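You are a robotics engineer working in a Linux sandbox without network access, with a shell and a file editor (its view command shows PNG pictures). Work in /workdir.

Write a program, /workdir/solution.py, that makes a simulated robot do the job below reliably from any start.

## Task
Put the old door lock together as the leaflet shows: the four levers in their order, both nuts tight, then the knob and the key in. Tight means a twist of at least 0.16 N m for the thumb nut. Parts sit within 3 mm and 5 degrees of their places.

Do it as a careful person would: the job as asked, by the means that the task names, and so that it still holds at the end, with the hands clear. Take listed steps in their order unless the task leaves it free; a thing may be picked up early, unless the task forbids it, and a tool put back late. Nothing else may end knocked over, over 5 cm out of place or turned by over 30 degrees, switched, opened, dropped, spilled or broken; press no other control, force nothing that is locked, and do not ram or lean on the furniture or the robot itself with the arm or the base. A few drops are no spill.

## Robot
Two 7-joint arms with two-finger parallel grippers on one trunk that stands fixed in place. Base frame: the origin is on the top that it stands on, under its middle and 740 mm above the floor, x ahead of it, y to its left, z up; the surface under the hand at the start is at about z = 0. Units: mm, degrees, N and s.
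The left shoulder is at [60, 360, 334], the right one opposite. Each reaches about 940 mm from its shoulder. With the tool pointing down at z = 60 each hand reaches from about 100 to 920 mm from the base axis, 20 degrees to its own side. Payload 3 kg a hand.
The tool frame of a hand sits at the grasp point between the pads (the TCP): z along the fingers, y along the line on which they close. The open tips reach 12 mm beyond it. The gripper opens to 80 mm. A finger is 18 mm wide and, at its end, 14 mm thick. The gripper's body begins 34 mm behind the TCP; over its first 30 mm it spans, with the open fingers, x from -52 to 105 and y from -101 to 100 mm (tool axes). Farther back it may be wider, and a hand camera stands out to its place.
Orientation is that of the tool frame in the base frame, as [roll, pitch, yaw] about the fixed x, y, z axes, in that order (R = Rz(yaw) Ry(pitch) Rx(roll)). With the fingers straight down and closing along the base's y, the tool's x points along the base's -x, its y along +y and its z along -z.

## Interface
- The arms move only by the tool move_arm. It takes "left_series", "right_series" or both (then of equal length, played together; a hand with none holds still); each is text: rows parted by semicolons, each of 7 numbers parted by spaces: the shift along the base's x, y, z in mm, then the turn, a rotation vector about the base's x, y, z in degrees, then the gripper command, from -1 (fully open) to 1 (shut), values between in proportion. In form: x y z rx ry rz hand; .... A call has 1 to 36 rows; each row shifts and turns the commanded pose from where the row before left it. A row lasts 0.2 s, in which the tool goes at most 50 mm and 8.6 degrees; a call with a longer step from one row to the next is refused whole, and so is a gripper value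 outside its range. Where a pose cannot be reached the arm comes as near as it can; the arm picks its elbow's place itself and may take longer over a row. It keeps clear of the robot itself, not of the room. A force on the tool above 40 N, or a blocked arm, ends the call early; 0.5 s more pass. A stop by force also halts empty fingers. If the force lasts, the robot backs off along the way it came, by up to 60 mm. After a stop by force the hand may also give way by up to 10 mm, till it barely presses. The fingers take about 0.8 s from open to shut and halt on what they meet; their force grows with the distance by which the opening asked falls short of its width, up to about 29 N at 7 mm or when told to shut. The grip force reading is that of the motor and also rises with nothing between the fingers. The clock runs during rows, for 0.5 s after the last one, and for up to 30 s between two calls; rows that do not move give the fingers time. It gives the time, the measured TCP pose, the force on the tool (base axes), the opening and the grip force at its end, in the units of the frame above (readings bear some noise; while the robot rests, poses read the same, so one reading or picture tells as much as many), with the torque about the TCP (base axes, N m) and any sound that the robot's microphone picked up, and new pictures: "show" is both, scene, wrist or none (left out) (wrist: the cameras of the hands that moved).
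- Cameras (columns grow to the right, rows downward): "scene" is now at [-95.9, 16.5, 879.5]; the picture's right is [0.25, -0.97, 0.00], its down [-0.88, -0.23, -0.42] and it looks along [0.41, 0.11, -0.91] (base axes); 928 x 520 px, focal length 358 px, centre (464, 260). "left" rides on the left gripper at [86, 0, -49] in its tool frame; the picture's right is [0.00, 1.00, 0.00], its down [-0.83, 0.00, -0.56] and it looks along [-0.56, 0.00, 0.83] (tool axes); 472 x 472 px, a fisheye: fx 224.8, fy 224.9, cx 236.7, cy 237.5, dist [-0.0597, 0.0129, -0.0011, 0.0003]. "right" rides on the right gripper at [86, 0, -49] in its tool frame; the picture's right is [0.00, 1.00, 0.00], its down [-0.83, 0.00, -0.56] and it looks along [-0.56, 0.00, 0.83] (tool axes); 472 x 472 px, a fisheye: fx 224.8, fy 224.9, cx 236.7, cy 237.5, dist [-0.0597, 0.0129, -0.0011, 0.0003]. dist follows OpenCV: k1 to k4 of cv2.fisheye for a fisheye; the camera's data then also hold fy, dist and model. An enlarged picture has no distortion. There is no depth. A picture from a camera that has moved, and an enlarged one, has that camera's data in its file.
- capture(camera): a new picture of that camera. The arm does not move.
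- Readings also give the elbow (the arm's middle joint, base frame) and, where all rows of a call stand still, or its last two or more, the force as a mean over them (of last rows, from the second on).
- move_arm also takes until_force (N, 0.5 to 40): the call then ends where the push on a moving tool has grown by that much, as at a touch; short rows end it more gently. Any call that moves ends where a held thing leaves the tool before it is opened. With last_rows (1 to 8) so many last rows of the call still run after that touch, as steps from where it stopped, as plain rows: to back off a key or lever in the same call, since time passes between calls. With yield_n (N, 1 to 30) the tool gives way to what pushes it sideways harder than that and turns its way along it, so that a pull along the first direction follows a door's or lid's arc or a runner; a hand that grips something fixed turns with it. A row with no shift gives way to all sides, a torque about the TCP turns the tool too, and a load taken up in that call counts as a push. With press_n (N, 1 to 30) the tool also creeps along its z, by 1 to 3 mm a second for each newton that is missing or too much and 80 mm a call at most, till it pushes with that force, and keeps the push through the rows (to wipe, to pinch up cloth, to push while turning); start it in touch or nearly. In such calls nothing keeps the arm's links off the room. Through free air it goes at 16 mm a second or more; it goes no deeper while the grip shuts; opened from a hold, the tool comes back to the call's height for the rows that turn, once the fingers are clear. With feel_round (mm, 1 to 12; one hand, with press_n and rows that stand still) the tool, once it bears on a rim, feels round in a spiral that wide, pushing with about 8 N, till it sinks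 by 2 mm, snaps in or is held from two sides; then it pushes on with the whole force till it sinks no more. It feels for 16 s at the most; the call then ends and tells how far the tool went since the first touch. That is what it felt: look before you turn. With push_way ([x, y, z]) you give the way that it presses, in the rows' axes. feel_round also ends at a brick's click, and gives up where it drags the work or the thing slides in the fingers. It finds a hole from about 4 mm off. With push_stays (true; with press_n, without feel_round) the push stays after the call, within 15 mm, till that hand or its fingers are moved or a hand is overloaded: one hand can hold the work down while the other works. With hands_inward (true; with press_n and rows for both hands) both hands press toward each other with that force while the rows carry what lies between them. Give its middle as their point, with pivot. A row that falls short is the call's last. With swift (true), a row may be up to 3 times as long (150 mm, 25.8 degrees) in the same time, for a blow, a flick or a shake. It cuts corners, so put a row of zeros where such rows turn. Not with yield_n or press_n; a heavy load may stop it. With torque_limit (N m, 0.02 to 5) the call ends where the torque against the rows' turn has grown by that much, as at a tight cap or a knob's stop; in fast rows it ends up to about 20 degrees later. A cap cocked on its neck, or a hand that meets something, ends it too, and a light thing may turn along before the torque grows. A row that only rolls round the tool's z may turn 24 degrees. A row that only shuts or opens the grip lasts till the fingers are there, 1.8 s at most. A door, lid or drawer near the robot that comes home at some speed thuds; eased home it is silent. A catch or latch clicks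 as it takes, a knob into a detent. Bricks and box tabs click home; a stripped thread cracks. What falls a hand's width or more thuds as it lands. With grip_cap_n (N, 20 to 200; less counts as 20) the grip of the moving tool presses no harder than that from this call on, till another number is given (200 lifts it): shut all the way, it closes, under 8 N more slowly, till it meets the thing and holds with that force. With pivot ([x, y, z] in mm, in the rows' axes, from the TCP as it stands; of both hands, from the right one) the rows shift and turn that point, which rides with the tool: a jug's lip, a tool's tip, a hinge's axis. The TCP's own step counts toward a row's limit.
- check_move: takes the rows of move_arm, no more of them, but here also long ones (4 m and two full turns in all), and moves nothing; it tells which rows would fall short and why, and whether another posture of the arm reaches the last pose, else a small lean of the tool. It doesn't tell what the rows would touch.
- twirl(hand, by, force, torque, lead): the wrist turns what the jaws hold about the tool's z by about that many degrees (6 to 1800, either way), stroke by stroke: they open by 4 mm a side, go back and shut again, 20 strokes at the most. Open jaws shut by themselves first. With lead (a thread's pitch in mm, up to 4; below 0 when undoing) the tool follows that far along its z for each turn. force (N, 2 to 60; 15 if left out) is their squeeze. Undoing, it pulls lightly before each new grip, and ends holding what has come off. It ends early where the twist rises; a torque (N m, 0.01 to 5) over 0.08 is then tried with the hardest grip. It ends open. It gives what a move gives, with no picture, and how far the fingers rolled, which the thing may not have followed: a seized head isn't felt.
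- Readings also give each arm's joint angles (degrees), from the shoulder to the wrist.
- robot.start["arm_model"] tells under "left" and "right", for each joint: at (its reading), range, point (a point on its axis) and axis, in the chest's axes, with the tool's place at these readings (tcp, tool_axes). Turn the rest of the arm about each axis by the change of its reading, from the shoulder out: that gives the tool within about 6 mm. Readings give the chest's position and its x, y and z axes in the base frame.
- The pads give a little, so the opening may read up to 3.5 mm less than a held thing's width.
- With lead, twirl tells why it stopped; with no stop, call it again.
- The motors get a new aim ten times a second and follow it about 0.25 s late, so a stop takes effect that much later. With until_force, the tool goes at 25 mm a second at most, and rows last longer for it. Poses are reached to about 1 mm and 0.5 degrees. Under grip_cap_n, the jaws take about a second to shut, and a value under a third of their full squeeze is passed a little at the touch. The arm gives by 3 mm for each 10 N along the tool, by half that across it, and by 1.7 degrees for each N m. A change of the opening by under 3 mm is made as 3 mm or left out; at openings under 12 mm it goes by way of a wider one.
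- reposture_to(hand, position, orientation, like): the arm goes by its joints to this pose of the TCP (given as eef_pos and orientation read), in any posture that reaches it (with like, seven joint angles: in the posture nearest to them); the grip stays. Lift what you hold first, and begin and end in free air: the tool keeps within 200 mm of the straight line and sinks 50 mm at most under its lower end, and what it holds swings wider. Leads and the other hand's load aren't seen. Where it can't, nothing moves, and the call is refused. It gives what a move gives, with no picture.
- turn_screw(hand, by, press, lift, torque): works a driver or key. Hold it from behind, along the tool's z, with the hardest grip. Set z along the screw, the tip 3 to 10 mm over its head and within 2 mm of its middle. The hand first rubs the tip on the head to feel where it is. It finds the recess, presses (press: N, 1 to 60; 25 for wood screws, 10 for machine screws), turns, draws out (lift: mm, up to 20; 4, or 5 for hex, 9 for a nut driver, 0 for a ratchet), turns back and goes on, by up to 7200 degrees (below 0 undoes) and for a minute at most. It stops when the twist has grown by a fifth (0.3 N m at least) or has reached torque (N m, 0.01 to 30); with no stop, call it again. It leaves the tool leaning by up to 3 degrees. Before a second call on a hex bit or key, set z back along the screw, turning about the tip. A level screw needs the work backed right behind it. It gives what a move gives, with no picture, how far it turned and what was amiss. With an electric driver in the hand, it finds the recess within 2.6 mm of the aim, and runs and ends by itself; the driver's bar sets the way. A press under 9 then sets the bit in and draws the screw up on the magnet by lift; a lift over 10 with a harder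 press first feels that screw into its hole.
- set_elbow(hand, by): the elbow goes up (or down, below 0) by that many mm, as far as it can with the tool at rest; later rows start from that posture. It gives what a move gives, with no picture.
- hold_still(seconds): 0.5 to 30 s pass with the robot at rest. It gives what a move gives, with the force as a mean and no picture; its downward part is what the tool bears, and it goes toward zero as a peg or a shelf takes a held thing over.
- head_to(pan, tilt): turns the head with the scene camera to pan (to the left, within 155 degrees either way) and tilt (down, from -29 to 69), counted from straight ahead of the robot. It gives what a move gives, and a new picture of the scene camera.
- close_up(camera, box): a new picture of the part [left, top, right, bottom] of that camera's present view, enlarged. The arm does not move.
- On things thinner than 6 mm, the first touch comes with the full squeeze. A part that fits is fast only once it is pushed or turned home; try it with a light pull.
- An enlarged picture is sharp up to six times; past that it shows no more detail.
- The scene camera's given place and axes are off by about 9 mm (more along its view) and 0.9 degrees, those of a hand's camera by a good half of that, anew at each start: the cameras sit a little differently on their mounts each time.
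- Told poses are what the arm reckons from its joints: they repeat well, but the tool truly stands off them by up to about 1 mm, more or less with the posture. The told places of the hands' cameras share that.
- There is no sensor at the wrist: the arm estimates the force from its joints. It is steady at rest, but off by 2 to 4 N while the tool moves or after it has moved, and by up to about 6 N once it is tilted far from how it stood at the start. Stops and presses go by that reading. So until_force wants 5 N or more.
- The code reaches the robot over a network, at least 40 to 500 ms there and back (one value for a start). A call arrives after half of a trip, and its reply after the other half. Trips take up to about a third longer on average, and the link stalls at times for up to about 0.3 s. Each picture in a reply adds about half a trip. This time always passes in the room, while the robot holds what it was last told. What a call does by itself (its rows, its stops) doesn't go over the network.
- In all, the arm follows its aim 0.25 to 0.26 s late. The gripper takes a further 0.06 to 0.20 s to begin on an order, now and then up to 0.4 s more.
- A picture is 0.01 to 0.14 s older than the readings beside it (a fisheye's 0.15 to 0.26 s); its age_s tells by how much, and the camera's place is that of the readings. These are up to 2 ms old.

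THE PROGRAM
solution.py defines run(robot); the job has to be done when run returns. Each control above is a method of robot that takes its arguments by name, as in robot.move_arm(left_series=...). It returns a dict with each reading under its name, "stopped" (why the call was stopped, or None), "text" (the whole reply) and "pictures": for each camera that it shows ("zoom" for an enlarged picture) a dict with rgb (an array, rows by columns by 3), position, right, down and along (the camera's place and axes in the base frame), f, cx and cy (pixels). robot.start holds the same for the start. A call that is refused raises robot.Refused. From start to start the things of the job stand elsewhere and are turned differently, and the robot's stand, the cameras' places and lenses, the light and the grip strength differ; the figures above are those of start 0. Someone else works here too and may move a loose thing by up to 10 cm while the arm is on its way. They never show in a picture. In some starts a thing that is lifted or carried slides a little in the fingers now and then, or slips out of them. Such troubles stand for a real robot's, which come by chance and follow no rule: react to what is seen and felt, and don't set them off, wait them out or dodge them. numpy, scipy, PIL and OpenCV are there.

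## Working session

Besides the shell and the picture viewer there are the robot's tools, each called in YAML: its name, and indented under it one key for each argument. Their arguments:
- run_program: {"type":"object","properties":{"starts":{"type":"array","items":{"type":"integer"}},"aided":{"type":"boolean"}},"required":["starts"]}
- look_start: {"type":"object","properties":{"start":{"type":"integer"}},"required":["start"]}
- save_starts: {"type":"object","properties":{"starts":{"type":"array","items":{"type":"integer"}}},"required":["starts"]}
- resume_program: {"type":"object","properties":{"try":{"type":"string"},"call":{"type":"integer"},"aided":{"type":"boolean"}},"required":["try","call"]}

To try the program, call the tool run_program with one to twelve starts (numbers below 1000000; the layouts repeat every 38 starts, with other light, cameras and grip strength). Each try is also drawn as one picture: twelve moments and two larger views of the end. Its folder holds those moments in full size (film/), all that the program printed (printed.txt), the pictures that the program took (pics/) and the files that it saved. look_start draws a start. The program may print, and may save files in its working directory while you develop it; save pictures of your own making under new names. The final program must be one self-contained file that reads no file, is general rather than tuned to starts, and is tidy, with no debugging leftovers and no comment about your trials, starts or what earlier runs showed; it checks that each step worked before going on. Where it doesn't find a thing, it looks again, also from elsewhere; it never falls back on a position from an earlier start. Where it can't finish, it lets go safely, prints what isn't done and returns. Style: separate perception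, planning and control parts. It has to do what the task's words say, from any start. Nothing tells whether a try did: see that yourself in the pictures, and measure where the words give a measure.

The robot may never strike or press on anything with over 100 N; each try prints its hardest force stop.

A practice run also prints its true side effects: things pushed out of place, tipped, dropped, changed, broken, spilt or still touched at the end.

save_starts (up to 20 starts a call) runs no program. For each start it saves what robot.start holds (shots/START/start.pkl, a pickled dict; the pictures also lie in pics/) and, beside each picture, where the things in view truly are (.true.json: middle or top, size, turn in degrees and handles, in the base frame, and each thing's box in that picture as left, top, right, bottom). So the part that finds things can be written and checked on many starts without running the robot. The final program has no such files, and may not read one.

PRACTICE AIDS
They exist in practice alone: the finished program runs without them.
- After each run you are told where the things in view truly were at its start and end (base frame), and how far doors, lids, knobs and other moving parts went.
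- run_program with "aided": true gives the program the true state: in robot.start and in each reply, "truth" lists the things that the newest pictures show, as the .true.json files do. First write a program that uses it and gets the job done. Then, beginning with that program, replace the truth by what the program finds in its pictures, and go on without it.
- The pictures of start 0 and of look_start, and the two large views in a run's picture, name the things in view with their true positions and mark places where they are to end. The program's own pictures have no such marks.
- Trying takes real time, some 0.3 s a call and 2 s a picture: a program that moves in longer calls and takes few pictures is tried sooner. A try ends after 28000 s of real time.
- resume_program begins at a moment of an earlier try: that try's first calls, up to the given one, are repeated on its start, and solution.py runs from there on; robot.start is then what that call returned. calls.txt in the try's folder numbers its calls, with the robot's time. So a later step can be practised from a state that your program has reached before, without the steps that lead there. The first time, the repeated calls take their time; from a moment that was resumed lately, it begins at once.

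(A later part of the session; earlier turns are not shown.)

```bash
cd /workdir; ls; wc -l src/*.py; cat src/a_head.py src/b_geo.py
```

```text
build.py
c1.py
c2.py
c3.py
c4.py
c5.py
c6.py
c7.py
c8.py
devfit.py
devtail.py
dv.py
ed.py
exp.py
exp_measure.py
kin.py
lg.sh
m1.py
m2.py
m3.py
m4.py
m5.py
mont.py
off.py
pics
resume.py
runs
shots
show.py
solution.py
src
start0
sv.py
t1.py
t2.py
t3.py
t4.py
tab.py
xlib.py
   110 src/a_head.py
   140 src/b_geo.py
   256 src/c_parts.py
   123 src/d2_scene.py
   475 src/d_see.py
   396 src/e_plan.py
   112 src/f_ctl.py
   453 src/g_job.py
  2065 total
"""Puts the old door lock together as its leaflet shows.

Parts of this file: shapes (what the things look like), perception (where they are),
planning (how an arm can take and bring them), control (moving the robot) and the job.
Lengths are mm and angles degrees; a pose is a 4 x 4 matrix in the base frame.
"""
import contextlib
import functools
import heapq
import itertools
from collections import namedtuple

import cv2
import numpy as np
from scipy.optimize import least_squares
from scipy.spatial import ConvexHull, cKDTree
from scipy.spatial.transform import Rotation

X, Y, Z = np.eye(3)
HANDS = ('left', 'right')


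class Trouble(Exception):
    """Something did not work out; the text says what."""


class NoWay(Trouble):
    """An arm cannot be brought where it is needed."""


class Lost(Trouble):
    """A thing is not found anywhere."""


def shift(x=0.0, y=0.0, z=0.0):
    pose = np.eye(4)
    pose[:3, 3] = x, y, z
    return pose


def spin(vector):
    """The pose that turns by a rotation vector, given in degrees."""
    pose = np.eye(4)
    pose[:3, :3] = Rotation.from_rotvec(np.radians(vector)).as_matrix()
    return pose


def roll(angle):
    return spin([angle, 0, 0])


def pitch(angle):
    return spin([0, angle, 0])


def yaw(angle):
    return spin([0, 0, angle])


def inverse(pose):
    return np.linalg.inv(pose)


def carry(pose, points):
    """Points moved by one pose, or by each of a stack of poses."""
    moved = np.atleast_2d(points) @ np.swapaxes(pose[..., :3, :3], -1, -2) + pose[..., None, :3, 3]
    return moved[..., 0, :] if np.ndim(points) == 1 else moved


def nudged(pose, step):
    """The pose shifted by step[:3] and turned about its own origin by step[3:], in base axes."""
    result = spin(step[3:]) @ pose
    result[:3, 3] = pose[:3, 3] + step[:3]
    return result


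def step_between(start, end):
    """The step that nudged() needs to bring start to end."""
    turn = Rotation.from_matrix(end[:3, :3] @ start[:3, :3].T).as_rotvec()
    return np.concatenate([end[:3, 3] - start[:3, 3], np.degrees(turn)])


def turn_between(start, end):
    """The angle between two poses, or between stacks of them."""
    trace = np.sum(start[..., :3, :3] * end[..., :3, :3], axis=(-1, -2))
    return np.degrees(np.arccos(np.clip((trace - 1) / 2, -1, 1)))


def heading(pose):
    return np.degrees(np.arctan2(pose[1, 0], pose[0, 0]))


def lean(pose):
    """How far the pose's z stands from upright."""
    return np.degrees(np.arccos(np.clip(pose[..., 2, 2], -1, 1)))


def norm(vectors):
    return np.linalg.norm(vectors, axis=-1)


def unit(vectors):
    return vectors / np.maximum(norm(vectors), 1e-9)[..., None]


def thinned(items, count):
    """At most so many of the items, spread evenly."""
    return items[np.linspace(0, len(items) - 1, count).astype(int)] if len(items) > count else items


# ---------------------------------------------------------------------------------------------
# Shapes
# ---------------------------------------------------------------------------------------------

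class Solid:
    """A convex piece of one material."""

    def __init__(self, points, material):
        points = np.asarray(points, float)
        hull = ConvexHull(points)
        self.material = material
        self.corners = points[hull.vertices]
        self.planes = np.unique(np.round(hull.equations, 5) + 0.0, axis=0)
        self.triangles = points[hull.simplices]
        self.normals = hull.equations[:, :3]
        self.edges = [(*points[np.delete(hull.simplices[i], k)], self.normals[i], self.normals[j])
                      for i, others in enumerate(hull.neighbors) for k, j in enumerate(others)
                      if j > i and self.normals[i] @ self.normals[j] < 0.9999]

    def distance(self, points):
        """How far points lie outside; below zero they lie inside."""
        return (points @ self.planes[:, :3].T + self.planes[:, 3]).max(-1)

    def hides(self, points, eye):
        outside = points @ self.planes[:, :3].T + self.planes[:, 3] + 0.2
        rate = (eye - points) @ self.planes[:, :3].T
        crossing = -outside / np.where(np.abs(rate) < 1e-9, 1e-9, rate)
        entry = np.where(rate <= -1e-9, crossing, 0).max(1)
        leave = np.where(rate > -1e-9, crossing, 1).min(1)
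        return np.maximum(entry, 0) < np.minimum(leave, 1)


def circle(x, y, radius, sides=24):
    angles = np.arange(sides) * 2 * np.pi / sides
    return np.column_stack([x + radius * np.cos(angles), y + radius * np.sin(angles)])


def rectangle(x0, x1, y0, y1):
    return np.array([(x0, y0), (x1, y0), (x1, y1), (x0, y1)], float)


def rounded(x0, x1, y0, y1, radius):
    centres = rectangle(x0 + radius, x1 - radius, y0 + radius, y1 - radius)
    return np.concatenate([circle(x, y, radius, 16) for x, y in centres])


def raised(outline, z):
    return np.column_stack([outline, np.full(len(outline), float(z))])


def prism(outline, z0, z1, material):
    return Solid(np.concatenate([raised(outline, z0), raised(outline, z1)]), material)


def block(x0, x1, y0, y1, z0, z1, material):
    return prism(rectangle(x0, x1, y0, y1), z0, z1, material)


def lathed(x, y, profile, material, sides=24):
    """A round piece about an upright axis; the profile lists (radius, z)."""
    return Solid(np.concatenate([raised(circle(x, y, r, sides), z) for r, z in profile]), material)


class Shape:
    """A thing made of solids, with holes (anticlockwise outline, z of the rim, +1 up or -1 down).

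    It holds points along its edges and points on its faces, to compare with pictures."""

    def __init__(self, solids, holes=(), spacing=2.0):
        self.solids = solids
        self.corners = np.concatenate([solid.corners for solid in solids])
        self.middle = (self.corners.min(0) + self.corners.max(0)) / 2
        self.radius = norm(self.corners - self.middle).max()
        self._sample_edges(holes, spacing)
        self._sample_faces(holes, 1.3 * spacing)
        self.cloud = np.concatenate([self.points, self.skin])

    def _sample_edges(self, holes, spacing):
        edges = [(*edge, solid.material) for solid in self.solids for edge in solid.edges]
        for outline, z, facing in holes:
            rim = raised(np.asarray(outline, float), z)
            material = min(self.solids, key=lambda solid: solid.distance(rim).mean()).material
            for a, b in zip(rim, np.roll(rim, -1, 0)):
                wall = np.cross([0, 0, 1], b - a) / norm(b - a)
                edges.append((a, b, np.array([0, 0, facing]), wall, material))
        rim_start = sum(len(solid.edges) for solid in self.solids)
        rows = []
        for k, (a, b, first, second, material) in enumerate(edges):
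            count = int(np.ceil(norm(b - a) / spacing))
            rows += [(a + (b - a) * (i + 0.5) / count, (b - a) / norm(b - a), first, second,
                      norm(b - a) / count / spacing, k >= rim_start, material) for i in range(count)]
        columns = [np.array(column) for column in zip(*rows)]
        points, _, first, second, _, rims, _ = columns
        keep = rims | np.all([self.distance(points + a * first + b * second) > -0.05
                              for a, b in ((0.2, 0.2), (0.3, -0.15), (-0.15, 0.3))], 0)
        (self.points, self.tangents, self.first, self.second, self.shares, self.rims,
         self.materials) = (column[keep] for column in columns)
        self.sharp = np.sum(self.first * self.second, 1) < 0.8

    def _sample_faces(self, holes, spacing):
        random = np.random.default_rng(0)
        points, normals, materials = [], [], []
        for solid in self.solids:
            a, b, c = solid.triangles.transpose(1, 0, 2)
            filled = np.cumsum(norm(np.cross(b - a, c - a)) / 2 / spacing ** 2)
            which = np.searchsorted(filled, np.arange(0.5, filled[-1]))
            weights = random.dirichlet([1, 1, 1], len(which))
            points.append(np.einsum('ij,ijk->ik', weights, solid.triangles[which]))
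            normals.append(solid.normals[which])
            materials += [solid.material] * len(which)
        points, normals = np.concatenate(points), np.concatenate(normals)
        keep = self.distance(points + 0.3 * normals) > 0.1
        for outline, z, _ in holes:
            contour = np.asarray(outline, np.float32)
            for k in np.flatnonzero(np.abs(points[:, 2] - z) < 0.1):
                keep[k] &= cv2.pointPolygonTest(contour, tuple(points[k, :2]), False) < 0
        self.skin, self.skin_normals = points[keep], normals[keep]
        self.skin_materials = np.array(materials)[keep]

    def distance(self, points):
        return np.min([solid.distance(points) for solid in self.solids], 0)

    def hides(self, points, eye):
        return np.any([solid.hides(points, eye) for solid in self.solids], 0)

    def edges_seen(self, eye):
        """Which edge points show from an eye (in the shape's frame), and whether they are outline."""
        sight = eye - self.points
        first, second = np.sum(self.first * sight, 1) > 0, np.sum(self.second * sight, 1) > 0
        outline = first != second
        seen = np.flatnonzero(np.where(self.rims, first, outline | (self.sharp & first & second)))
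        seen = seen[~self.hides(self.points[seen], eye)]
        return seen, outline[seen] | self.rims[seen]

    def skin_seen(self, eye):
        sight = eye - self.skin
        seen = np.flatnonzero(np.sum(self.skin_normals * sight, 1) > 0.25 * norm(sight))
        return seen[~self.hides(self.skin[seen], eye)]
```

```bash
cd /workdir; cat src/c_parts.py
```

```text
FINGER_TIP = 12.0
FULL_OPENING = 80.0


@functools.lru_cache(maxsize=None)
def gripper_shape(opening):
    """The gripper in its tool frame."""
    solids = [block(-26, 26, -101, 101, -100, -34, 'white'), block(-52, -26, -18, 18, -80, -38, 'black')]
    for side in (1, -1):
        inner, outer, root = side * (opening / 2 + np.array([0.3, 15, 27]))
        solids.append(block(-9.3, 9.3, inner, outer, -6.5, FINGER_TIP, 'black'))
        solids.append(Solid(np.concatenate([raised(rectangle(-9.3, 9.3, inner, outer), -6.5),
                                            raised(rectangle(-11, 11, inner, root), -24),
                                            raised(rectangle(-11, 11, inner, root), -34)]), 'white'))
    return Shape(solids, spacing=12)


CAMERA_HOUSING = Shape([block(26, 107, -20, 20, -95, -34, 'black')], spacing=12)


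def gripper_clearance(tools, openings, points, stroke=0.0):
    """How near the gripper comes to the points at each tool pose, on its straight way there,
    and while each finger closes by a stroke."""
    x, y, z = np.moveaxis(carry(inverse(tools), points).astype(np.float32), -1, 0)
    beside = np.abs(y) - np.asarray(openings, np.float32)[..., None] / 2
    flare = np.clip(-6.5 - z, 0, 18)
    fingers = np.maximum.reduce([np.abs(x) - 9.3 - 0.1 * flare, -beside - stroke, beside - 14.7 - 0.65 * flare,
                                 z - FINGER_TIP, (np.abs(x) + z - 19.5) / 1.41])
    body = np.maximum(np.abs(x) - 31, np.abs(y) - 101)
    camera = np.maximum(np.abs(x - 27.5) - 79.5, np.abs(y) - 22)
    bulk = np.maximum(np.minimum(body, camera), z + 34)
    return np.minimum(fingers, bulk - 3).min(-1, initial=50)


def gripper_height(tools, openings):
    """How high the gripper's lowest point is, at each tool pose."""
    x, y, z = np.moveaxis(tools[..., 2, :3], -1, 0)
    fingers = (np.minimum(z * FINGER_TIP - 7.5 * np.abs(x), z * (FINGER_TIP - 2) - 9.3 * np.abs(x))
               - np.abs(y) * (openings / 2 + 14.7))
    body = -34 * z - 31 * np.abs(x) - 101 * np.abs(y)
    camera = -34 * z + np.minimum(107 * x, -52 * x) - 22 * np.abs(y)
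    return tools[..., 2, 3] + np.minimum(fingers, np.minimum(body, camera) - 5)


def pinches(point, across, width, insets, cost=0.0):
    """Tool poses all round a point, closing along `across`, with the point an inset from the tips."""
    along = -Z if abs(across[2]) < 0.5 else Y
    result = []
    for side, tilt, (rank, inset) in itertools.product((1, -1), range(0, 360, 15), enumerate(insets)):
        frame = shift(*point)
        frame[:3, :3] = np.column_stack([np.cross(side * across, along), side * across, along])
        slant = (tilt + 45) % 90 - 45
        toward_corner = 6 * np.clip(slant / 25, -1, 1) * (inset < 3)
        tool = frame @ pitch(tilt) @ shift(toward_corner, 0, inset - FINGER_TIP)
        result.append((tool, width, cost + 0.5 * rank + abs(toward_corner) / 12))
    return result


def round_pinches(z, width, insets, step, cost=0.0):
    return [pinch for angle in range(0, 180, step)
            for pinch in pinches((0, 0, z), yaw(angle)[:3, 0], width, insets, cost)]


def resting(shape, down):
    """The pose in which a shape lies on the plane z = 0, on the side that faces most nearly `down`."""
    normals = ConvexHull(shape.corners).equations[:, :3]
    normal = normals[np.argmax(normals @ down)]
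    axis = np.cross(normal, -Z)
    return grounded(shape, spin((unit(axis) if norm(axis) > 1e-6 else X)
                                * np.degrees(np.arccos(np.clip(-normal[2], -1, 1)))))


def grounded(shape, pose):
    return shift(z=-carry(pose, shape.corners)[:, 2].min()) @ pose


class Kind:
    """A kind of thing: its shape, the poses that leave it the same (twins), the ways in which it can
    lie (rests, the usual one first), its usual height and the ways to grip it (tool poses in its frame)."""

    def __init__(self, shape, twins=(), sides=(), leans=(), height=0.0, grips=()):
        self.shape, self.height, self.loose = shape, height, bool(grips)
        self.twins = np.array([np.eye(4), *twins])
        self.period = 360 // int(np.sum(lean(self.twins) < 1))
        self.rests = [grounded(shape, np.eye(4))] + [resting(shape, down) for down in sides]
        self.leans = [grounded(shape, pitch(angle)) for angle in leans]
        self.slack = (5, 5, 5, 12, 12, 10) if self.loose else (10, 10, 1, 0.3, 0.3, 5)
        self.grips = [(tool, width, cost) for tool, width, cost in grips
                      if gripper_clearance(tool, width + 3, thinned(shape.cloud, 1500)) > 0.5]


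class Thing:
    """A thing on the table or in a hand; its pose is None while it is not known."""

    def __init__(self, name, kind):
        self.name, self.kind, self.shape = name, kind, kind.shape
        self.pose, self.inspected = None, False

    @property
    def middle(self):
        return carry(self.pose, self.shape.middle)

    @property
    def corners(self):
        return carry(self.pose, self.shape.corners)


# The lock, in the frame of its case: z = 0 is the case's underside and the bolts shoot toward -x.
FLOOR, RIM, COVER_TOP, STUD_TOP = 4.0, 22.0, 25.0, 37.0
PIVOT, KEY_WAY, KNOB_WAY, STUDS = (0, -22), (-28, 5), (40, 0), ((-58, 5.5), (56, -34))
LATCH_WAY = 28.1
BOLT_PLATE, LEVER_PLATE = 3.0, 2.5
JIG_HEIGHT = 12.0


def pin(x, y, radius, z0, z1, material='steel'):
    return lathed(x, y, [(radius, z0), (radius, z1 - 1.1), (radius - 1.1, z1)], material, 16)


def case_kind():
    walls = [(-75, 75, -52.5, -49), (-75, 75, 49, 52.5), (71.5, 75, -49, 49),
             (-75, -71.5, -49, -36), (-75, -71.5, -8, 19), (-75, -71.5, 37, 49)]
    solids = [block(-75, 75, -52.5, 52.5, 0, FLOOR, 'iron')] + [block(*wall, 0, RIM, 'iron') for wall in walls]
    solids += [prism(circle(*KNOB_WAY, 12.2), FLOOR, 7.4, 'iron'), prism(circle(*KEY_WAY, 6.6), FLOOR, 9.3, 'brass'),
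               pin(*PIVOT, 3, FLOOR, 21.4), pin(16, 20.9, 2.5, FLOOR, 15.1), pin(16, 35.3, 2.5, FLOOR, 15.1)]
    for x, y in STUDS:
        solids += [prism(circle(x, y, 4, 16), FLOOR, RIM, 'iron'), pin(x, y, 2.55, RIM, STUD_TOP)]
    holes = [(circle(*KNOB_WAY, 10), 7.4, 1), (circle(*KEY_WAY, 4.7), 9.3, 1)]
    return Kind(Shape(solids, holes), height=JIG_HEIGHT)


def jig_kind():
    solids = [block(-99.4, 99.4, -76.8, 76.8, -JIG_HEIGHT, 0, 'wood')]
    for side in (1, -1):
        solids.append(block(-50, 50, side * 53.8, side * 66.4, 0, 9, 'wood'))
        solids += [block(end * 76, end * 89, side * 40.3, side * 66.3, 0, 9, 'wood') for end in (1, -1)]
    return Kind(Shape(solids, spacing=3))


def dead_bolt_kind():
    shape = Shape([block(-50, -14, -13, 13, 0, 11.3, 'brass'), block(-14, 50, -13, 13, 0, 2.9, 'brass'),
                   pin(2, 0, 2.5, 2.9, 16.3)], [(rectangle(33, 42.9, -3.5, 3.5), 2.9, 1),
                                                (rectangle(33, 42.9, -3.5, 3.5), 0, -1)], 1.5)
    grips = (pinches((2, 0, 10.5), Y, 5, (6,)) + pinches((-23, 0, 5.7), Y, 26, (4, 1.5), 0.2)
             + pinches((-47.5, 0, 8.6), Y, 26, (2.2,), 3) + pinches((-40, 0, 5.7), Y, 26, (4, 1.5), 1)
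             + pinches((-26, 0, 5.65), Z, 11.3, (9,), 0.5))
    return Kind(shape, sides=(Y, -Y, Z), grips=grips, leans=(-20, -10, 10, 20))


def lever_kind(material, gate):
    half = [(-23.3, 3.3), (gate - 1.9, 3.3), (gate - 1.9, 5.7), (gate + 1.9, 5.7), (gate + 1.9, 3.3), (-10.6, 3.3)]
    window = [(x, -y) for x, y in half] + half[::-1]
    holes = [(outline, z, facing) for outline in (window, circle(19, 0, 3.45, 16))
             for z, facing in ((LEVER_PLATE, 1), (0, -1))]
    shape = Shape([prism(rounded(-29, 29, -10, 10, 5.4), 0, LEVER_PLATE, material)], holes, 1.5)
    grips = [grip for x in (0, 3, 6.5, -5, 13, -13) for insets, cost in (((4, 2.9), 0), ((0.6,), 5))
             for grip in pinches((x, 0, LEVER_PLATE / 2), Y, 20, insets, cost + abs(x - 3) / 10)]
    return Kind(shape, [shift(z=LEVER_PLATE) @ roll(180)], grips=grips, leans=(-15, 15), height=15)


def follower_kind():
    square = rectangle(-4.13, 4.13, -4.13, 4.13)
    shape = Shape([lathed(0, 0, [(9.05, 0), (9.05, 18.8), (7.55, 20.3)], 'brass', 32),
                   block(-3.1, 3.1, -21.9, 21.9, 4.9, 9.7, 'brass')], [(square, 20.3, 1), (square, 0, -1)], 1.2)
    grips = (pinches((0, 0, 12), X, 18.1, (6.5,)) + round_pinches(15, 18.1, (3.5,), 30, 0.7)
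             + pinches((0, 0, 10.15), Z, 20.3, (6.5,), 1))
    return Kind(shape, [yaw(180)], (X, Z), grips=grips)


def latch_kind():
    head = [(-71.5, -8), (-38.6, -8), (-38.6, 7.7), (-59.4, 7.7)]
    shape = Shape([prism(np.array(head), 0, 11.7, 'brass'), block(-38.6, 71.5, -3.75, 3.75, 0, 7.6, 'steel'),
                   block(64.3, 71.5, -15.7, -3.75, 0, 11.8, 'steel')], spacing=1.5)
    grips = [grip for x in (-26, -12, 6, 18, 50) for across in (Y, Z)
             for grip in pinches((x, 0, 3.8), across, 7.5, (2.5, 1), abs(x + 8) / 30)]
    grips += pinches((-49, 0, 5.85), Y, 15.7, (4, 1.5), 1.5) + pinches((-50, 0, 5.85), Z, 11.7, (5,), 1.5)
    return Kind(shape, sides=(Y, -Y, Z), grips=grips, leans=(-9, 9))


def cover_kind():
    x, y = KEY_WAY
    keyhole = [*circle(x, y, 3.94, 12)[np.r_[8:12, 0:5]], (x - 3.3, y + 2.15), (x - 13.5, y + 2.15),
               (x - 13.5, y - 2.15), (x - 3.3, y - 2.15)]
    holes = [(circle(*KNOB_WAY, 9.6), 6.5, 1), (keyhole, 3, 1)] + [(circle(*at, 3.1, 12), 3, 1) for at in STUDS]
    shape = Shape([block(-75, 75, -52.5, 52.5, 0, 3, 'iron'), block(-6.8, 6.8, -28, 28, 3, 18, 'iron'),
                   lathed(*KNOB_WAY, [(18.6, 3), (18.6, 5.5), (17.6, 6.5)], 'brass', 32)], holes)
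    return Kind(shape, grips=pinches((0, 0, 13), X, 13.6, (5, 2.5)))


def nut_kind():
    holes = [(circle(0, 0, 2.85, 16), 15, 1), (circle(0, 0, 2.85, 16), 0, -1)]
    shape = Shape([prism(circle(0, 0, 12.35, 32), 0, 15, 'brass')], holes, 1.2)
    twins = [yaw(angle) @ flip for angle in range(0, 360, 30) for flip in (np.eye(4), shift(z=15) @ roll(180))]
    return Kind(shape, twins[1:], (X,), grips=round_pinches(7.5, 24.7, (3,), 30))


def knob_kind():
    angles = np.radians(np.arange(-75, 76, 15))
    head = np.column_stack([24.5 * np.cos(angles) ** 0.78,
                            52.05 + 12.7 * np.sign(angles) * np.abs(np.sin(angles)) ** 0.78])
    shape = Shape([block(-3.7, 3.7, -3.7, 3.7, 0, 19, 'mirror'),
                   lathed(0, 0, [(11.85, 19), (11.85, 22.2), (8.9, 27.7)], 'brass'),
                   prism(circle(0, 0, 8.9), 27.7, 45, 'brass'), lathed(0, 0, head, 'white', 32)], spacing=1.5)
    return Kind(shape, [yaw(90), yaw(180), yaw(270)], (unit(np.array([1, 0, -0.37])), Z),
                grips=round_pinches(52, 49, (8,), 15))


def key_kind():
    angles = np.linspace(0, 2 * np.pi, 15)[:, None]
    outward, sideways = circle(10.45, 0, 2.72, 6).T
    ring = np.stack([outward * np.cos(angles), sideways + 0 * angles, 62.5 + outward * np.sin(angles)], -1)
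    solids = [prism(circle(0, 0, 3.2, 16), 0, 51, 'mirror'), block(-12.5, -3, -1.3, 1.3, 5, 19.5, 'mirror')]
    solids += [Solid(ring[k:k + 2].reshape(-1, 3), 'mirror') for k in range(len(ring) - 1)]
    grips = (pinches((0, 0, 62.5), Y, 4.7, (8, 4)) + pinches((0, 0, 62.5), X, 26, (6, 1.5), 3)
             + pinches((0, 0, 33), X, 6.4, (2.2,), 2))
    return Kind(Shape(solids, spacing=1.2), sides=(Y, -Y), grips=grips)


def socket_shape():
    """The follower's top, as it shows through the cover."""
    square = rectangle(-4.13, 4.13, -4.13, 4.13)
    return Shape([prism(circle(0, 0, 7.55), 20.2, 20.3, 'brass')], [(square, 20.3, 1)], 0.6)


def board_kind():
    rails = [block(-135, 135, y - 3, y + 3, 8, 15, 'wood') for y in (20, -20)]
    return Kind(Shape([block(-150, 150, -60, 60, 0, 8, 'wood')] + rails, spacing=3), [yaw(180)])


KEY_IN_BLOCK = shift(48, 0, 5)


def key_block_kind():
    return Kind(Shape([block(-80, 80, -30, 30, 0, 25, 'wood'), prism(circle(-40, 0, 5.3, 16), 24, 25.25, 'hole')]))


LEAFLET_FACE = shift(y=-96) @ roll(np.degrees(np.arctan2(265, 96 + 38)))


def leaflet_kind():
    """The tent that the leaflet forms, with a margin."""
    outline = (-104, 0), (102, 0), (32, 270), (44, 270)
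    return Kind(Shape([Solid([(x, y, z) for x in (-218, 218) for y, z in outline], 'paper')], spacing=8))


def trunk_kind(shoulders):
    """The robot's own fixed parts: the feet of its arms and the mast of its head."""
    solids = [prism(circle(0, 0, 58), 0, 25, 'iron'),
              Solid(np.concatenate([raised(circle(0, 0, 34, 8), 0), raised(circle(-40, 0, 34, 8), 800)]), 'iron')]
    for x, y, z in shoulders:
        solids += [prism(np.concatenate([circle(x, y, 78), circle(x - 70, y, 85)]), 0, 140, 'white'),
                   prism(circle(x, y, 68), 140, z, 'white'),
                   lathed(x, y, [(70, z - 100), (120, z - 40), (120, z + 40), (70, z + 90)], 'white')]
    return Kind(Shape(solids, spacing=10))
```

```bash
cd /workdir; cat src/e_plan.py
```

```text
# ---------------------------------------------------------------------------------------------
# Planning
# ---------------------------------------------------------------------------------------------

class Arm:
    """An arm's joints: where they bring the tool, and which angles bring it to a pose."""
    BALL_RADII = np.array([85, 75, 75, 75, 72, 72, 60, 62, 80, 58])
    LEEWAY = np.array([12, 12, 12, 6, 12, 12, 15])

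    def __init__(self, model, chest):
        self.zero = np.array(model['at'], float)
        self.low, self.high = (np.array(model['range'], float) + [3, -3]).T
        self.points = carry(chest, np.array(model['point'], float))
        self.axes = unit(np.array(model['axis'], float)) @ chest[:3, :3].T
        self.tool = shift(*model['tcp'])
        self.tool[:3, :3] = Rotation.from_matrix(np.transpose(model['tool_axes'])).as_matrix()
        self.tool = chest @ self.tool
        self.shoulder = self.points[1]

    def chain(self, postures):
        """For each posture: the tool's pose, a point on each joint's axis, and the axes."""
        angles = np.radians(np.atleast_2d(postures) - self.zero)[..., None, None]
        turn, offset = np.eye(3), np.zeros((len(angles), 3))
        points, axes = [], []
        for joint, (point, axis) in enumerate(zip(self.points, self.axes)):
            points.append(turn @ point + offset)
            axes.append(turn @ axis + 0 * offset)
            cross = np.cross(np.eye(3), axis)
            turn = turn @ (np.eye(3) + np.sin(angles[:, joint]) * cross
                           + (1 - np.cos(angles[:, joint])) * (cross @ cross))
            offset = points[-1] - turn @ point
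        moved = np.tile(np.eye(4), (len(angles), 1, 1))
        moved[:, :3, :3], moved[:, :3, 3] = turn, offset
        return moved @ self.tool, np.stack(points, 1), np.stack(axes, 1)

    def balls(self, postures):
        """The middles of balls that cover the arm from the elbow to the gripper."""
        tools, points, axes = self.chain(postures)
        elbow, wrist = points[:, 3], points[:, 4]
        forearm = [elbow + share * (wrist - elbow) for share in (0, 0.25, 0.5, 0.75)]
        sides = [wrist + 45 * axes[:, 5], wrist - 45 * axes[:, 5]]
        return np.stack(forearm + sides + [carry(tools, -back * Z) for back in (255, 207, 150, 105)], 1)

    def solve(self, goals, postures, rounds=30):
        """Postures near the given ones that reach the goals, and which of them do."""
        postures = np.clip(np.broadcast_to(postures, (len(goals), 7)), self.low, self.high)
        misses, active = np.full(len(goals), np.inf), np.arange(len(goals))
        for _ in range(rounds):
            if not len(active):
                break
            tools, points, axes = self.chain(postures[active])
            turns = Rotation.from_matrix(goals[active, :3, :3] @ tools[:, :3, :3].transpose(0, 2, 1)).as_rotvec()
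            errors = np.hstack([(goals[active, :3, 3] - tools[:, :3, 3]) / 300, turns])
            misses[active] = 300 * norm(errors)
            rates = np.concatenate([np.cross(axes, tools[:, None, :3, 3] - points) / 300, axes], 2)
            wanted = (rates @ errors[..., None])[..., 0]
            free = np.where(wanted > 0, postures[active] < self.high, postures[active] > self.low)
            rates *= np.where(free, 1, 0.1)[..., None]
            weights = np.linalg.solve(rates.transpose(0, 2, 1) @ rates + 1e-3 * np.eye(6), errors[..., None])
            steps = np.degrees(rates @ weights)[..., 0]
            steps *= 25 / np.maximum(np.abs(steps).max(1, keepdims=True), 25)
            postures[active] = np.clip(postures[active] + steps, self.low, self.high)
            active = active[misses[active] > 0.1]
        return postures, misses < 0.5

    def first_guess(self, goals, swivel):
        """Rough elbow-up postures for the goals, with the elbow swung aside by an angle."""
        wrists = carry(goals, -207 * Z) - self.shoulder
        far = np.clip((norm(wrists[:, :2]) - 300) / 450, 0, 1)[:, None]
        postures = (1 - far) * [0, -12, 0, 160, 0, 25, 0] + far * [0, 55, 0, 70, 0, 55, 0]
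        postures[:, 0] = np.sign(self.axes[0, 2]) * np.degrees(np.arctan2(wrists[:, 1], wrists[:, 0])) - swivel
        postures[:, 2] = swivel
        tools, _, axes = self.chain(postures)
        relative = inverse(tools) @ goals
        twist = np.degrees(np.arctan2(relative[:, 1, 0] - relative[:, 0, 1], relative[:, 0, 0] + relative[:, 1, 1]))
        middle = (self.low[6] + self.high[6]) / 2
        postures[:, 6] = (twist * np.sign(np.sum(axes[:, 6] * tools[:, :3, 2], 1)) - middle + 180) % 360 - 180 + middle
        return postures

    def strain(self, postures):
        """How awkward postures are: near the joints' ends, twisted, or with the wrist straight."""
        leeway = np.minimum(postures - self.low, self.high - postures)
        return (soft_step(leeway, self.LEEWAY, 0).sum(1) * 1.5 + soft_step(postures[:, 5], 16, 4) * 1.5
                + soft_step(postures[:, 3], 55, 20) * 2 + (np.abs(postures[:, 2]) + np.abs(postures[:, 4])) / 100)


class Room:
    """What one arm has to keep clear of: the table, some things and the other arm."""

    def __init__(self, things, other_arm):
        self.points = np.concatenate([carry(thing.pose, thing.shape.cloud) for thing in things])
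        self.tree = cKDTree(self.points)
        self.other_arm = other_arm

    def margin(self, points, radii=0.0):
        """How far points, or balls, stay off everything; the least along the last axis."""
        middles, sizes = self.other_arm
        free = np.minimum(self.tree.query(points, distance_upper_bound=np.max(radii) + 40)[0], points[..., 2])
        for middle, size in zip(middles, sizes):
            free = np.minimum(free, norm(points - middle) - size)
        return (free - radii).min(-1)

    def gripper_margin(self, tools, openings, stroke):
        margins = np.zeros(len(tools))
        for some in np.array_split(np.arange(len(tools)), len(tools) // 24 + 1) if len(tools) else ():
            middle = tools[some, :3, 3].mean(0)
            distances = norm(self.points - middle) - norm(tools[some, :3, 3] - middle).max()
            lowest = carry(tools[some], lattice((-52, 107), (-101, 101), (-34,)))[..., 2].min()
            near = (distances < 55 + openings[some].max() / 2) | ((distances < 190) & (self.points[:, 2] > lowest - 10))
            margins[some] = gripper_clearance(tools[some], openings[some], self.points[near], stroke)
        return margins


# A hand holding a thing: the tool's pose in the thing's frame, the thing's pose, and the hold before.
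Hold = namedtuple('Hold', 'hand grip width cost pose posture before', defaults=(None, None, None))
# Where a held thing goes next: to its 'seat', to the 'table' or into the other 'hand' (which takes it by `then`).
Plan = namedtuple('Plan', 'where hold then', defaults=(None,))

STANDOFF, OVERHANG = 65.0, 5.0
TABLE_SPARE, SEAT_SPARE = 4.0, 1.8


def other_hand(hand):
    return HANDS[1 - HANDS.index(hand)]


def is_shallow(thing, hold):
    """Whether only the very tips of the fingers would hold the thing."""
    points = carry(inverse(hold.grip), thing.shape.cloud)
    return gripper_height(thing.pose @ hold.grip, hold.width) > carry(thing.pose @ hold.grip, points[
        np.abs(points[:, 0]) < 9])[:, 2].max() - 2.6


def cheapest(holds, count):
    return sorted(holds, key=lambda hold: hold.cost)[:count]


class Planner:
    def __init__(self, body, scene):
        self.body, self.scene, self.arms = body, scene, body.arms
        self.parks = {hand: self.station(hand, 300, 560, 570) for hand in HANDS}
        self.barred = {hand: [] for hand in HANDS}

    def station(self, hand, x, aside, z):
        """A tool pose and posture high over the table, from which the camera looks down at it."""
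        arm, side = self.arms[hand], np.sign(self.arms[hand].shoulder[1])
        tool = yaw(np.clip(side * (aside - 360) / 12, -15, 15)) @ pitch(198)
        tool[:3, 3] = [x, side * aside, z] - tool[:3, :3] @ self.body.cameras[hand].mount[:3, 3]
        return tool, arm.solve(tool[None], arm.first_guess(tool[None], 0))[0][0]

    def room(self, hand, without=None, as_it_stands=False):
        """The room of one arm. The other one counts as parked, unless it holds something."""
        other = other_hand(hand)
        posture = self.body.posture(other) if as_it_stands or other in self.body.loads else self.parks[other][1]
        gripper = carry(self.arms[other].chain(posture)[0][0], [(0, -60, -70), (0, 60, -70), (70, 0, -65), (0, 0, -15)])
        balls = (np.concatenate([self.arms[other].balls(posture)[0], gripper]), [*Arm.BALL_RADII, 50, 50, 42, 30])
        return Room(self.scene.others(without), balls)

    def stances(self, hand, tools, room, shifts=()):
        """For each tool pose a posture that is clear of the room and can shift the tool so; and its cost."""
        arm = self.arms[hand]
        postures, costs = np.zeros((len(tools), 7)), np.full(len(tools), np.inf)
        within = norm(carry(tools, -207 * Z) - arm.shoulder) < 810
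        for tool in self.barred[hand]:
            within &= (norm(tools[:, :3, 3] - tool[:3, 3]) > 90) | (turn_between(tools, tool) > 25)
        for swivel in (0, 40, -40, 80, -80):
            open_ = np.flatnonzero(within & (costs > 2.5))
            if not len(open_):
                break
            found, reached = arm.solve(tools[open_], arm.first_guess(tools[open_], swivel))
            open_, found = open_[reached], found[reached]
            cost = self._stance_costs(arm, found, room)
            for by in shifts:
                goals = tools[open_]
                goals[:, :3, 3] += np.broadcast_to(by, (len(tools), 3))[open_]
                shifted, reached = arm.solve(goals, found)
                reached &= np.abs(shifted - found).max(1, initial=0) < 35
                cost = np.where(reached, np.maximum(cost, self._stance_costs(arm, shifted, room)), np.inf)
            better = cost < costs[open_]
            postures[open_[better]], costs[open_[better]] = found[better], cost[better]
        return postures, costs

    @staticmethod
    def _stance_costs(arm, postures, room):
        if not len(postures):
            return np.zeros(0)
        margins = room.margin(arm.balls(postures), Arm.BALL_RADII)
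        return np.where(margins > 0, arm.strain(postures) + 2 * soft_step(margins, 30, 0), np.inf)

    def holds(self, thing, poses, offers, spare, keep=400, least=0.4, slant=62):
        """For each pose of a thing, the offered holds that are possible there, the cheapest first."""
        results = [[] for _ in poses]
        for hand in HANDS:
            mine = [offer for offer in offers if offer.hand == hand]
            if not mine or not len(poses):
                continue
            room = self.room(hand, thing)
            tools = poses[:, None] @ np.array([offer.grip for offer in mine])
            openings = np.array([offer.width + 2 * spare for offer in mine])
            slants = 180 - lean(tools)
            costs = np.array([offer.cost for offer in mine]) + slants / 15
            costs[(slants > slant) | (gripper_height(tools, openings) < least - 0.1)] = np.inf
            costs[np.argsort(np.argsort(costs, 1), 1) >= keep] = np.inf
            where, which = np.nonzero(np.isfinite(costs))
            margins = room.gripper_margin(tools[where, which], openings[which], spare + 1.5)
            where, which, margins = where[margins > least], which[margins > least], margins[margins > least]
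            tools = tools[where, which]
            postures, strains = self.stances(hand, tools, room, (STANDOFF * Z, -STANDOFF * tools[:, :3, 2]))
            costs = costs[where, which] + strains + soft_step(margins, 4, 0) + self._blindness(hand, tools, room)
            for k in np.flatnonzero(np.isfinite(costs)):
                offer = mine[which[k]]
                results[where[k]].append(Hold(hand, offer.grip, offer.width, costs[k], poses[where[k]],
                                              postures[k], offer))
        return [cheapest(holds, keep) for holds in results]

    def _blindness(self, hand, tools, room):
        """A cost for tool poses from which something blocks the camera's sight of what is below the fingers."""
        eye = self.body.cameras[hand].mount[:3, 3]
        sight = carry(tools, eye + np.linspace(0.2, 0.7, 10)[:, None] * (45 * Z - eye))
        return 2.0 * ((room.tree.query(sight, distance_upper_bound=6)[0] < 6) & (sight[..., 2] > 52)).any(-1)

    @staticmethod
    def offers(thing):
        return [Hold(hand, *grip) for hand in HANDS for grip in thing.kind.grips]

    def takes(self, thing):
        """The holds by which a lying thing can be taken, and the room that they leave beside it."""
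        for spare in (TABLE_SPARE, SEAT_SPARE):
            holds = self.holds(thing, thing.pose[None], self.offers(thing), spare)[0]
            if holds:
                return holds, spare
        return [], 0

    def table_poses(self, thing, rests, count=5):
        """Poses on a few free places of the table."""
        taken = np.concatenate([carry(other.pose, other.shape.cloud) for other in self.scene.others(thing)]
                               + [self.scene.cluttered])
        places = lattice(np.arange(150, 600, 20), np.arange(-560, 561, 20))
        low, high = np.reshape(self.scene.table, (2, 2)).T
        places = places[np.minimum(places - low, high - places).min(1) > thing.shape.radius + 70]
        free = cKDTree(taken[taken[:, 2] < 150, :2]).query(places)[0] - thing.shape.radius
        costs = norm((places - [400, 0]) * [1, 0.7]) / 100 + 4 * soft_step(free, 70, 10) + np.where(free < 10, np.inf, 0)
        poses = []
        for _ in range(count):
            best = costs.argmin()
            if np.isfinite(costs[best]):
                poses += [shift(*places[best]) @ yaw(angle) @ shift(*-carry(rest, thing.shape.middle)[:2]) @ rest
                          for rest in rests for angle in range(0, 360, 30)]
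            costs[norm(places - places[best]) < 110] = np.inf
        return np.array(poses)

    def plan(self, thing, takes, seats=None, slant=50, least=0.4):
        """Where to bring a thing that is taken by one of the holds: to one of its seats if that can be
        done at once, otherwise to where it can be gripped anew. With no seats it is only laid aside."""
        kind, fitting = thing.kind, []
        if seats is not None:
            direct = sum(self.holds(thing, seats, takes, SEAT_SPARE, 60, least, slant), [])
            if direct:
                return Plan('seat', cheapest(direct, 1)[0])
            fitting = sum(self.holds(thing, seats, self.offers(thing), SEAT_SPARE, 60, slant=slant), [])
        upright = self.table_poses(thing, kind.rests[:1])
        downs = self.holds(thing, shift(z=OVERHANG) @ upright, takes, TABLE_SPARE, 5, least)
        ups = self.holds(thing, upright, fitting, TABLE_SPARE, 5) if fitting else downs
        both = [(down[0].cost + up[0].cost, down[0]) for down, up in zip(downs, ups) if down and up]
        if both:
            return Plan('table', min(both, key=lambda pair: pair[0])[1])
        if fitting:
            onward = [hold._replace(cost=hold.cost + 4) for holds in self.holds(
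                thing, upright[::2], self.offers(thing), TABLE_SPARE, 6) for hold in holds]
            plan = self.handover(thing, takes, fitting + onward)
            if plan:
                return plan
        lying = shift(z=OVERHANG) @ self.table_poses(thing, kind.rests, 3)
        anyhow = sum(self.holds(thing, lying, takes, TABLE_SPARE, 3, least), [])
        if not anyhow:
            raise Trouble(f'there is no way to bring the {thing.name} anywhere')
        return Plan('table', cheapest(anyhow, 1)[0])

    def handover(self, thing, takes, wanted):
        """A pose in the air at which the other hand can take the thing over by a wanted hold."""
        wanted = {(hold.hand, hold.grip.tobytes()): hold for hold in cheapest(wanted, len(wanted))[::-1]}.values()
        pairs = sorted(((give, take) for give in cheapest(takes, 60) for take in wanted if give.hand != take.hand),
                       key=lambda pair: pair[0].cost + pair[1].cost)
        apart = (pair for pair in pairs if self._grippers_apart(*pair))
        turns = Rotation.random(150, random_state=0).as_matrix()
        poses = np.tile(shift(340, 0, 300), (len(turns), 1, 1))
        poses[:, :3, :3] = turns
        poses = poses @ shift(*-thing.shape.middle)
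        for give, take in itertools.islice(apart, 8):
            giving, costs = self.stances(give.hand, poses @ give.grip, self.room(give.hand, thing),
                                         [-STANDOFF * (poses @ give.grip)[:, :3, 2]])
            taking, more = self.stances(take.hand, poses @ take.grip, self.room(take.hand, thing),
                                        [-STANDOFF * (poses @ take.grip)[:, :3, 2]])
            for k in np.argsort(costs + more)[:10]:
                balls = self.arms[give.hand].balls(giving[k])[0], self.arms[take.hand].balls(taking[k])[0]
                gaps = norm(balls[0][:, None] - balls[1]) - Arm.BALL_RADII[:, None] - Arm.BALL_RADII
                if np.isfinite(costs[k] + more[k]) and gaps.min() > 15:
                    return Plan('hand', Hold(give.hand, give.grip, give.width, costs[k], poses[k], giving[k], give),
                                take._replace(pose=poses[k], posture=taking[k]))
        return None

    @staticmethod
    def _grippers_apart(first, second):
        for one, two in ((first, second), (second, first)):
            points = np.concatenate([gripper_shape(round(two.width + 4 * TABLE_SPARE)).points, CAMERA_HOUSING.points])
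            if gripper_clearance(one.grip, one.width + 4 * TABLE_SPARE, carry(two.grip, points)) < 12:
                return False
        return True

    def viewpoint(self, target, distance, earlier, slant, hands=HANDS, turned=False):
        """A hand, tool pose and posture whose camera sees a point from another side than the earlier views."""
        best = None
        for hand in hands:
            mount, room = self.body.cameras[hand].mount, self.room(hand)
            tools = np.array([yaw(turn) @ pitch(180 + tilt) for turn in range(0, 360, 30)
                              for tilt in (34, 17, 0, -15) for _ in range(3)])
            aims = np.array([roll(up)[:3, 2] for up in (0, 17, 34)] * (len(tools) // 3))
            sights = np.einsum('nij,nj->ni', (tools @ mount)[:, :3, :3], aims)
            tools[:, :3, 3] = target - distance * sights - tools[:, :3, :3] @ mount[:3, 3]
            rays = target - np.linspace(70, distance - 20, 14)[:, None] * sights[:, None]
            swept = carry(tools, self._hand_points(FULL_OPENING))
            usable = (room.margin(rays) > 12) & (room.margin(swept) > 25) & (swept[..., 2].min(1) > self.scene.ceiling)
            tools, sights, aims = tools[usable], sights[usable], aims[usable]
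            postures, costs = self.stances(hand, tools, room)
            costs += np.abs(np.degrees(np.arccos(np.clip(-sights[:, 2], -1, 1))) - slant) / 15 + 3 * (1 - aims[:, 2])
            costs += norm((postures - self.body.posture(hand)) * [1, 1, 1, 1, 1, 1, 0.5]) / 80
            costs += 3 * soft_step(tools[:, 1, 3] * np.sign(self.arms[hand].shoulder[1]), -100, -400)
            for view in earlier:
                costs += 6 * soft_step(norm(sights - unit(target - view.eye)), 0.6, 0)
                if turned and view.camera.hand == hand:
                    costs += 8 * soft_step(turn_between(tools, view.tool), 90, 0)
            if len(costs) and np.isfinite(costs.min()) and (best is None or costs.min() < best[0]):
                best = costs.min(), hand, tools[costs.argmin()], postures[costs.argmin()]
        if best is None:
            raise NoWay('no camera can be brought to look there')
        return best[1:]

    @staticmethod
    def _hand_points(opening):
        return np.concatenate([thinned(gripper_shape(round(opening)).points, 130), thinned(CAMERA_HOUSING.points, 24)])

    def route(self, hand, goal):
        """Postures that lead an arm, and what it holds, clear of everything to the goal posture."""
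        held, grip = self.body.loads.get(hand, (None, None))
        arm, room, start = self.arms[hand], self.room(hand, held, as_it_stands=True), self.body.posture(hand)
        points = self._hand_points(self.body.opening(hand))
        if held:
            points = np.concatenate([points, carry(inverse(grip), thinned(held.shape.points, 80))])

        def leeway(postures):
            swept = carry(arm.chain(postures)[0], points)
            return np.column_stack([room.margin(swept), room.margin(arm.balls(postures), Arm.BALL_RADII),
                                    swept[..., 2].min(1)])

        def between(first, second, stride):
            return np.linspace(first, second, int(np.abs(second - first).max() / stride) + 2)[1:]

        needed = np.minimum([25, 15, self.scene.ceiling], leeway([start, goal]).min(0) - [2, 2, 6])
        stops = [start, goal, *self._stops(arm, start, goal)]
        queue, done = [(0.0, [0])], set()
        while queue:
            length, path = heapq.heappop(queue)
            if path[-1] in done or (len(path) > 1 and np.any(
                    leeway(between(stops[path[-2]], stops[path[-1]], 2)) < needed)):
                continue
            if path[-1] == 1:
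                return [posture for a, b in zip(path, path[1:]) for posture in self._swings(arm, stops[a], stops[b])]
            done.add(path[-1])
            for k in set(range(len(stops))) - done:
                heapq.heappush(queue, (length + 30 + norm(stops[k] - stops[path[-1]]), path + [k]))
        raise NoWay(f'the {hand} arm has no clear way')

    def _swings(self, arm, start, end):
        """Parts a move of the joints into swings in which the tool keeps near a straight line."""
        way = arm.chain(np.linspace(start, end, 9))[0][:, :3, 3]
        if (np.abs(end - start).max() < 120 and norm(way - np.linspace(way[0], way[-1], 9)).max() < 120
                and way[:, 2].min() > way[[0, -1], 2].min() - 30):
            return [end]
        return self._swings(arm, start, (start + end) / 2) + self._swings(arm, (start + end) / 2, end)

    @staticmethod
    def _stops(arm, start, goal):
        """Postures for a detour: above both ends, and drawn in and up at several bearings."""
        stops = []
        for end in (start, goal):
            tool = arm.chain(end)[0][0]
            raised_, reached = arm.solve(np.array([shift(x, 0, z) @ tool for x, z in (
                (0, 50), (0, 120), (0, 220), (-90, 60), (90, 90))]), end)
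            stops += list(raised_[reached])
        for share, wrist in itertools.product((0, 0.5, 1), (start[6], goal[6])):
            bearing = (1 - share) * (start[0] + start[2]) + share * (goal[0] + goal[2])
            stops += [np.array([bearing, lean_, 0, bend, 0, 180 + lean_ - bend, wrist])
                      for lean_, bend in ((-15, 130), (-8, 150))]
        return stops
```

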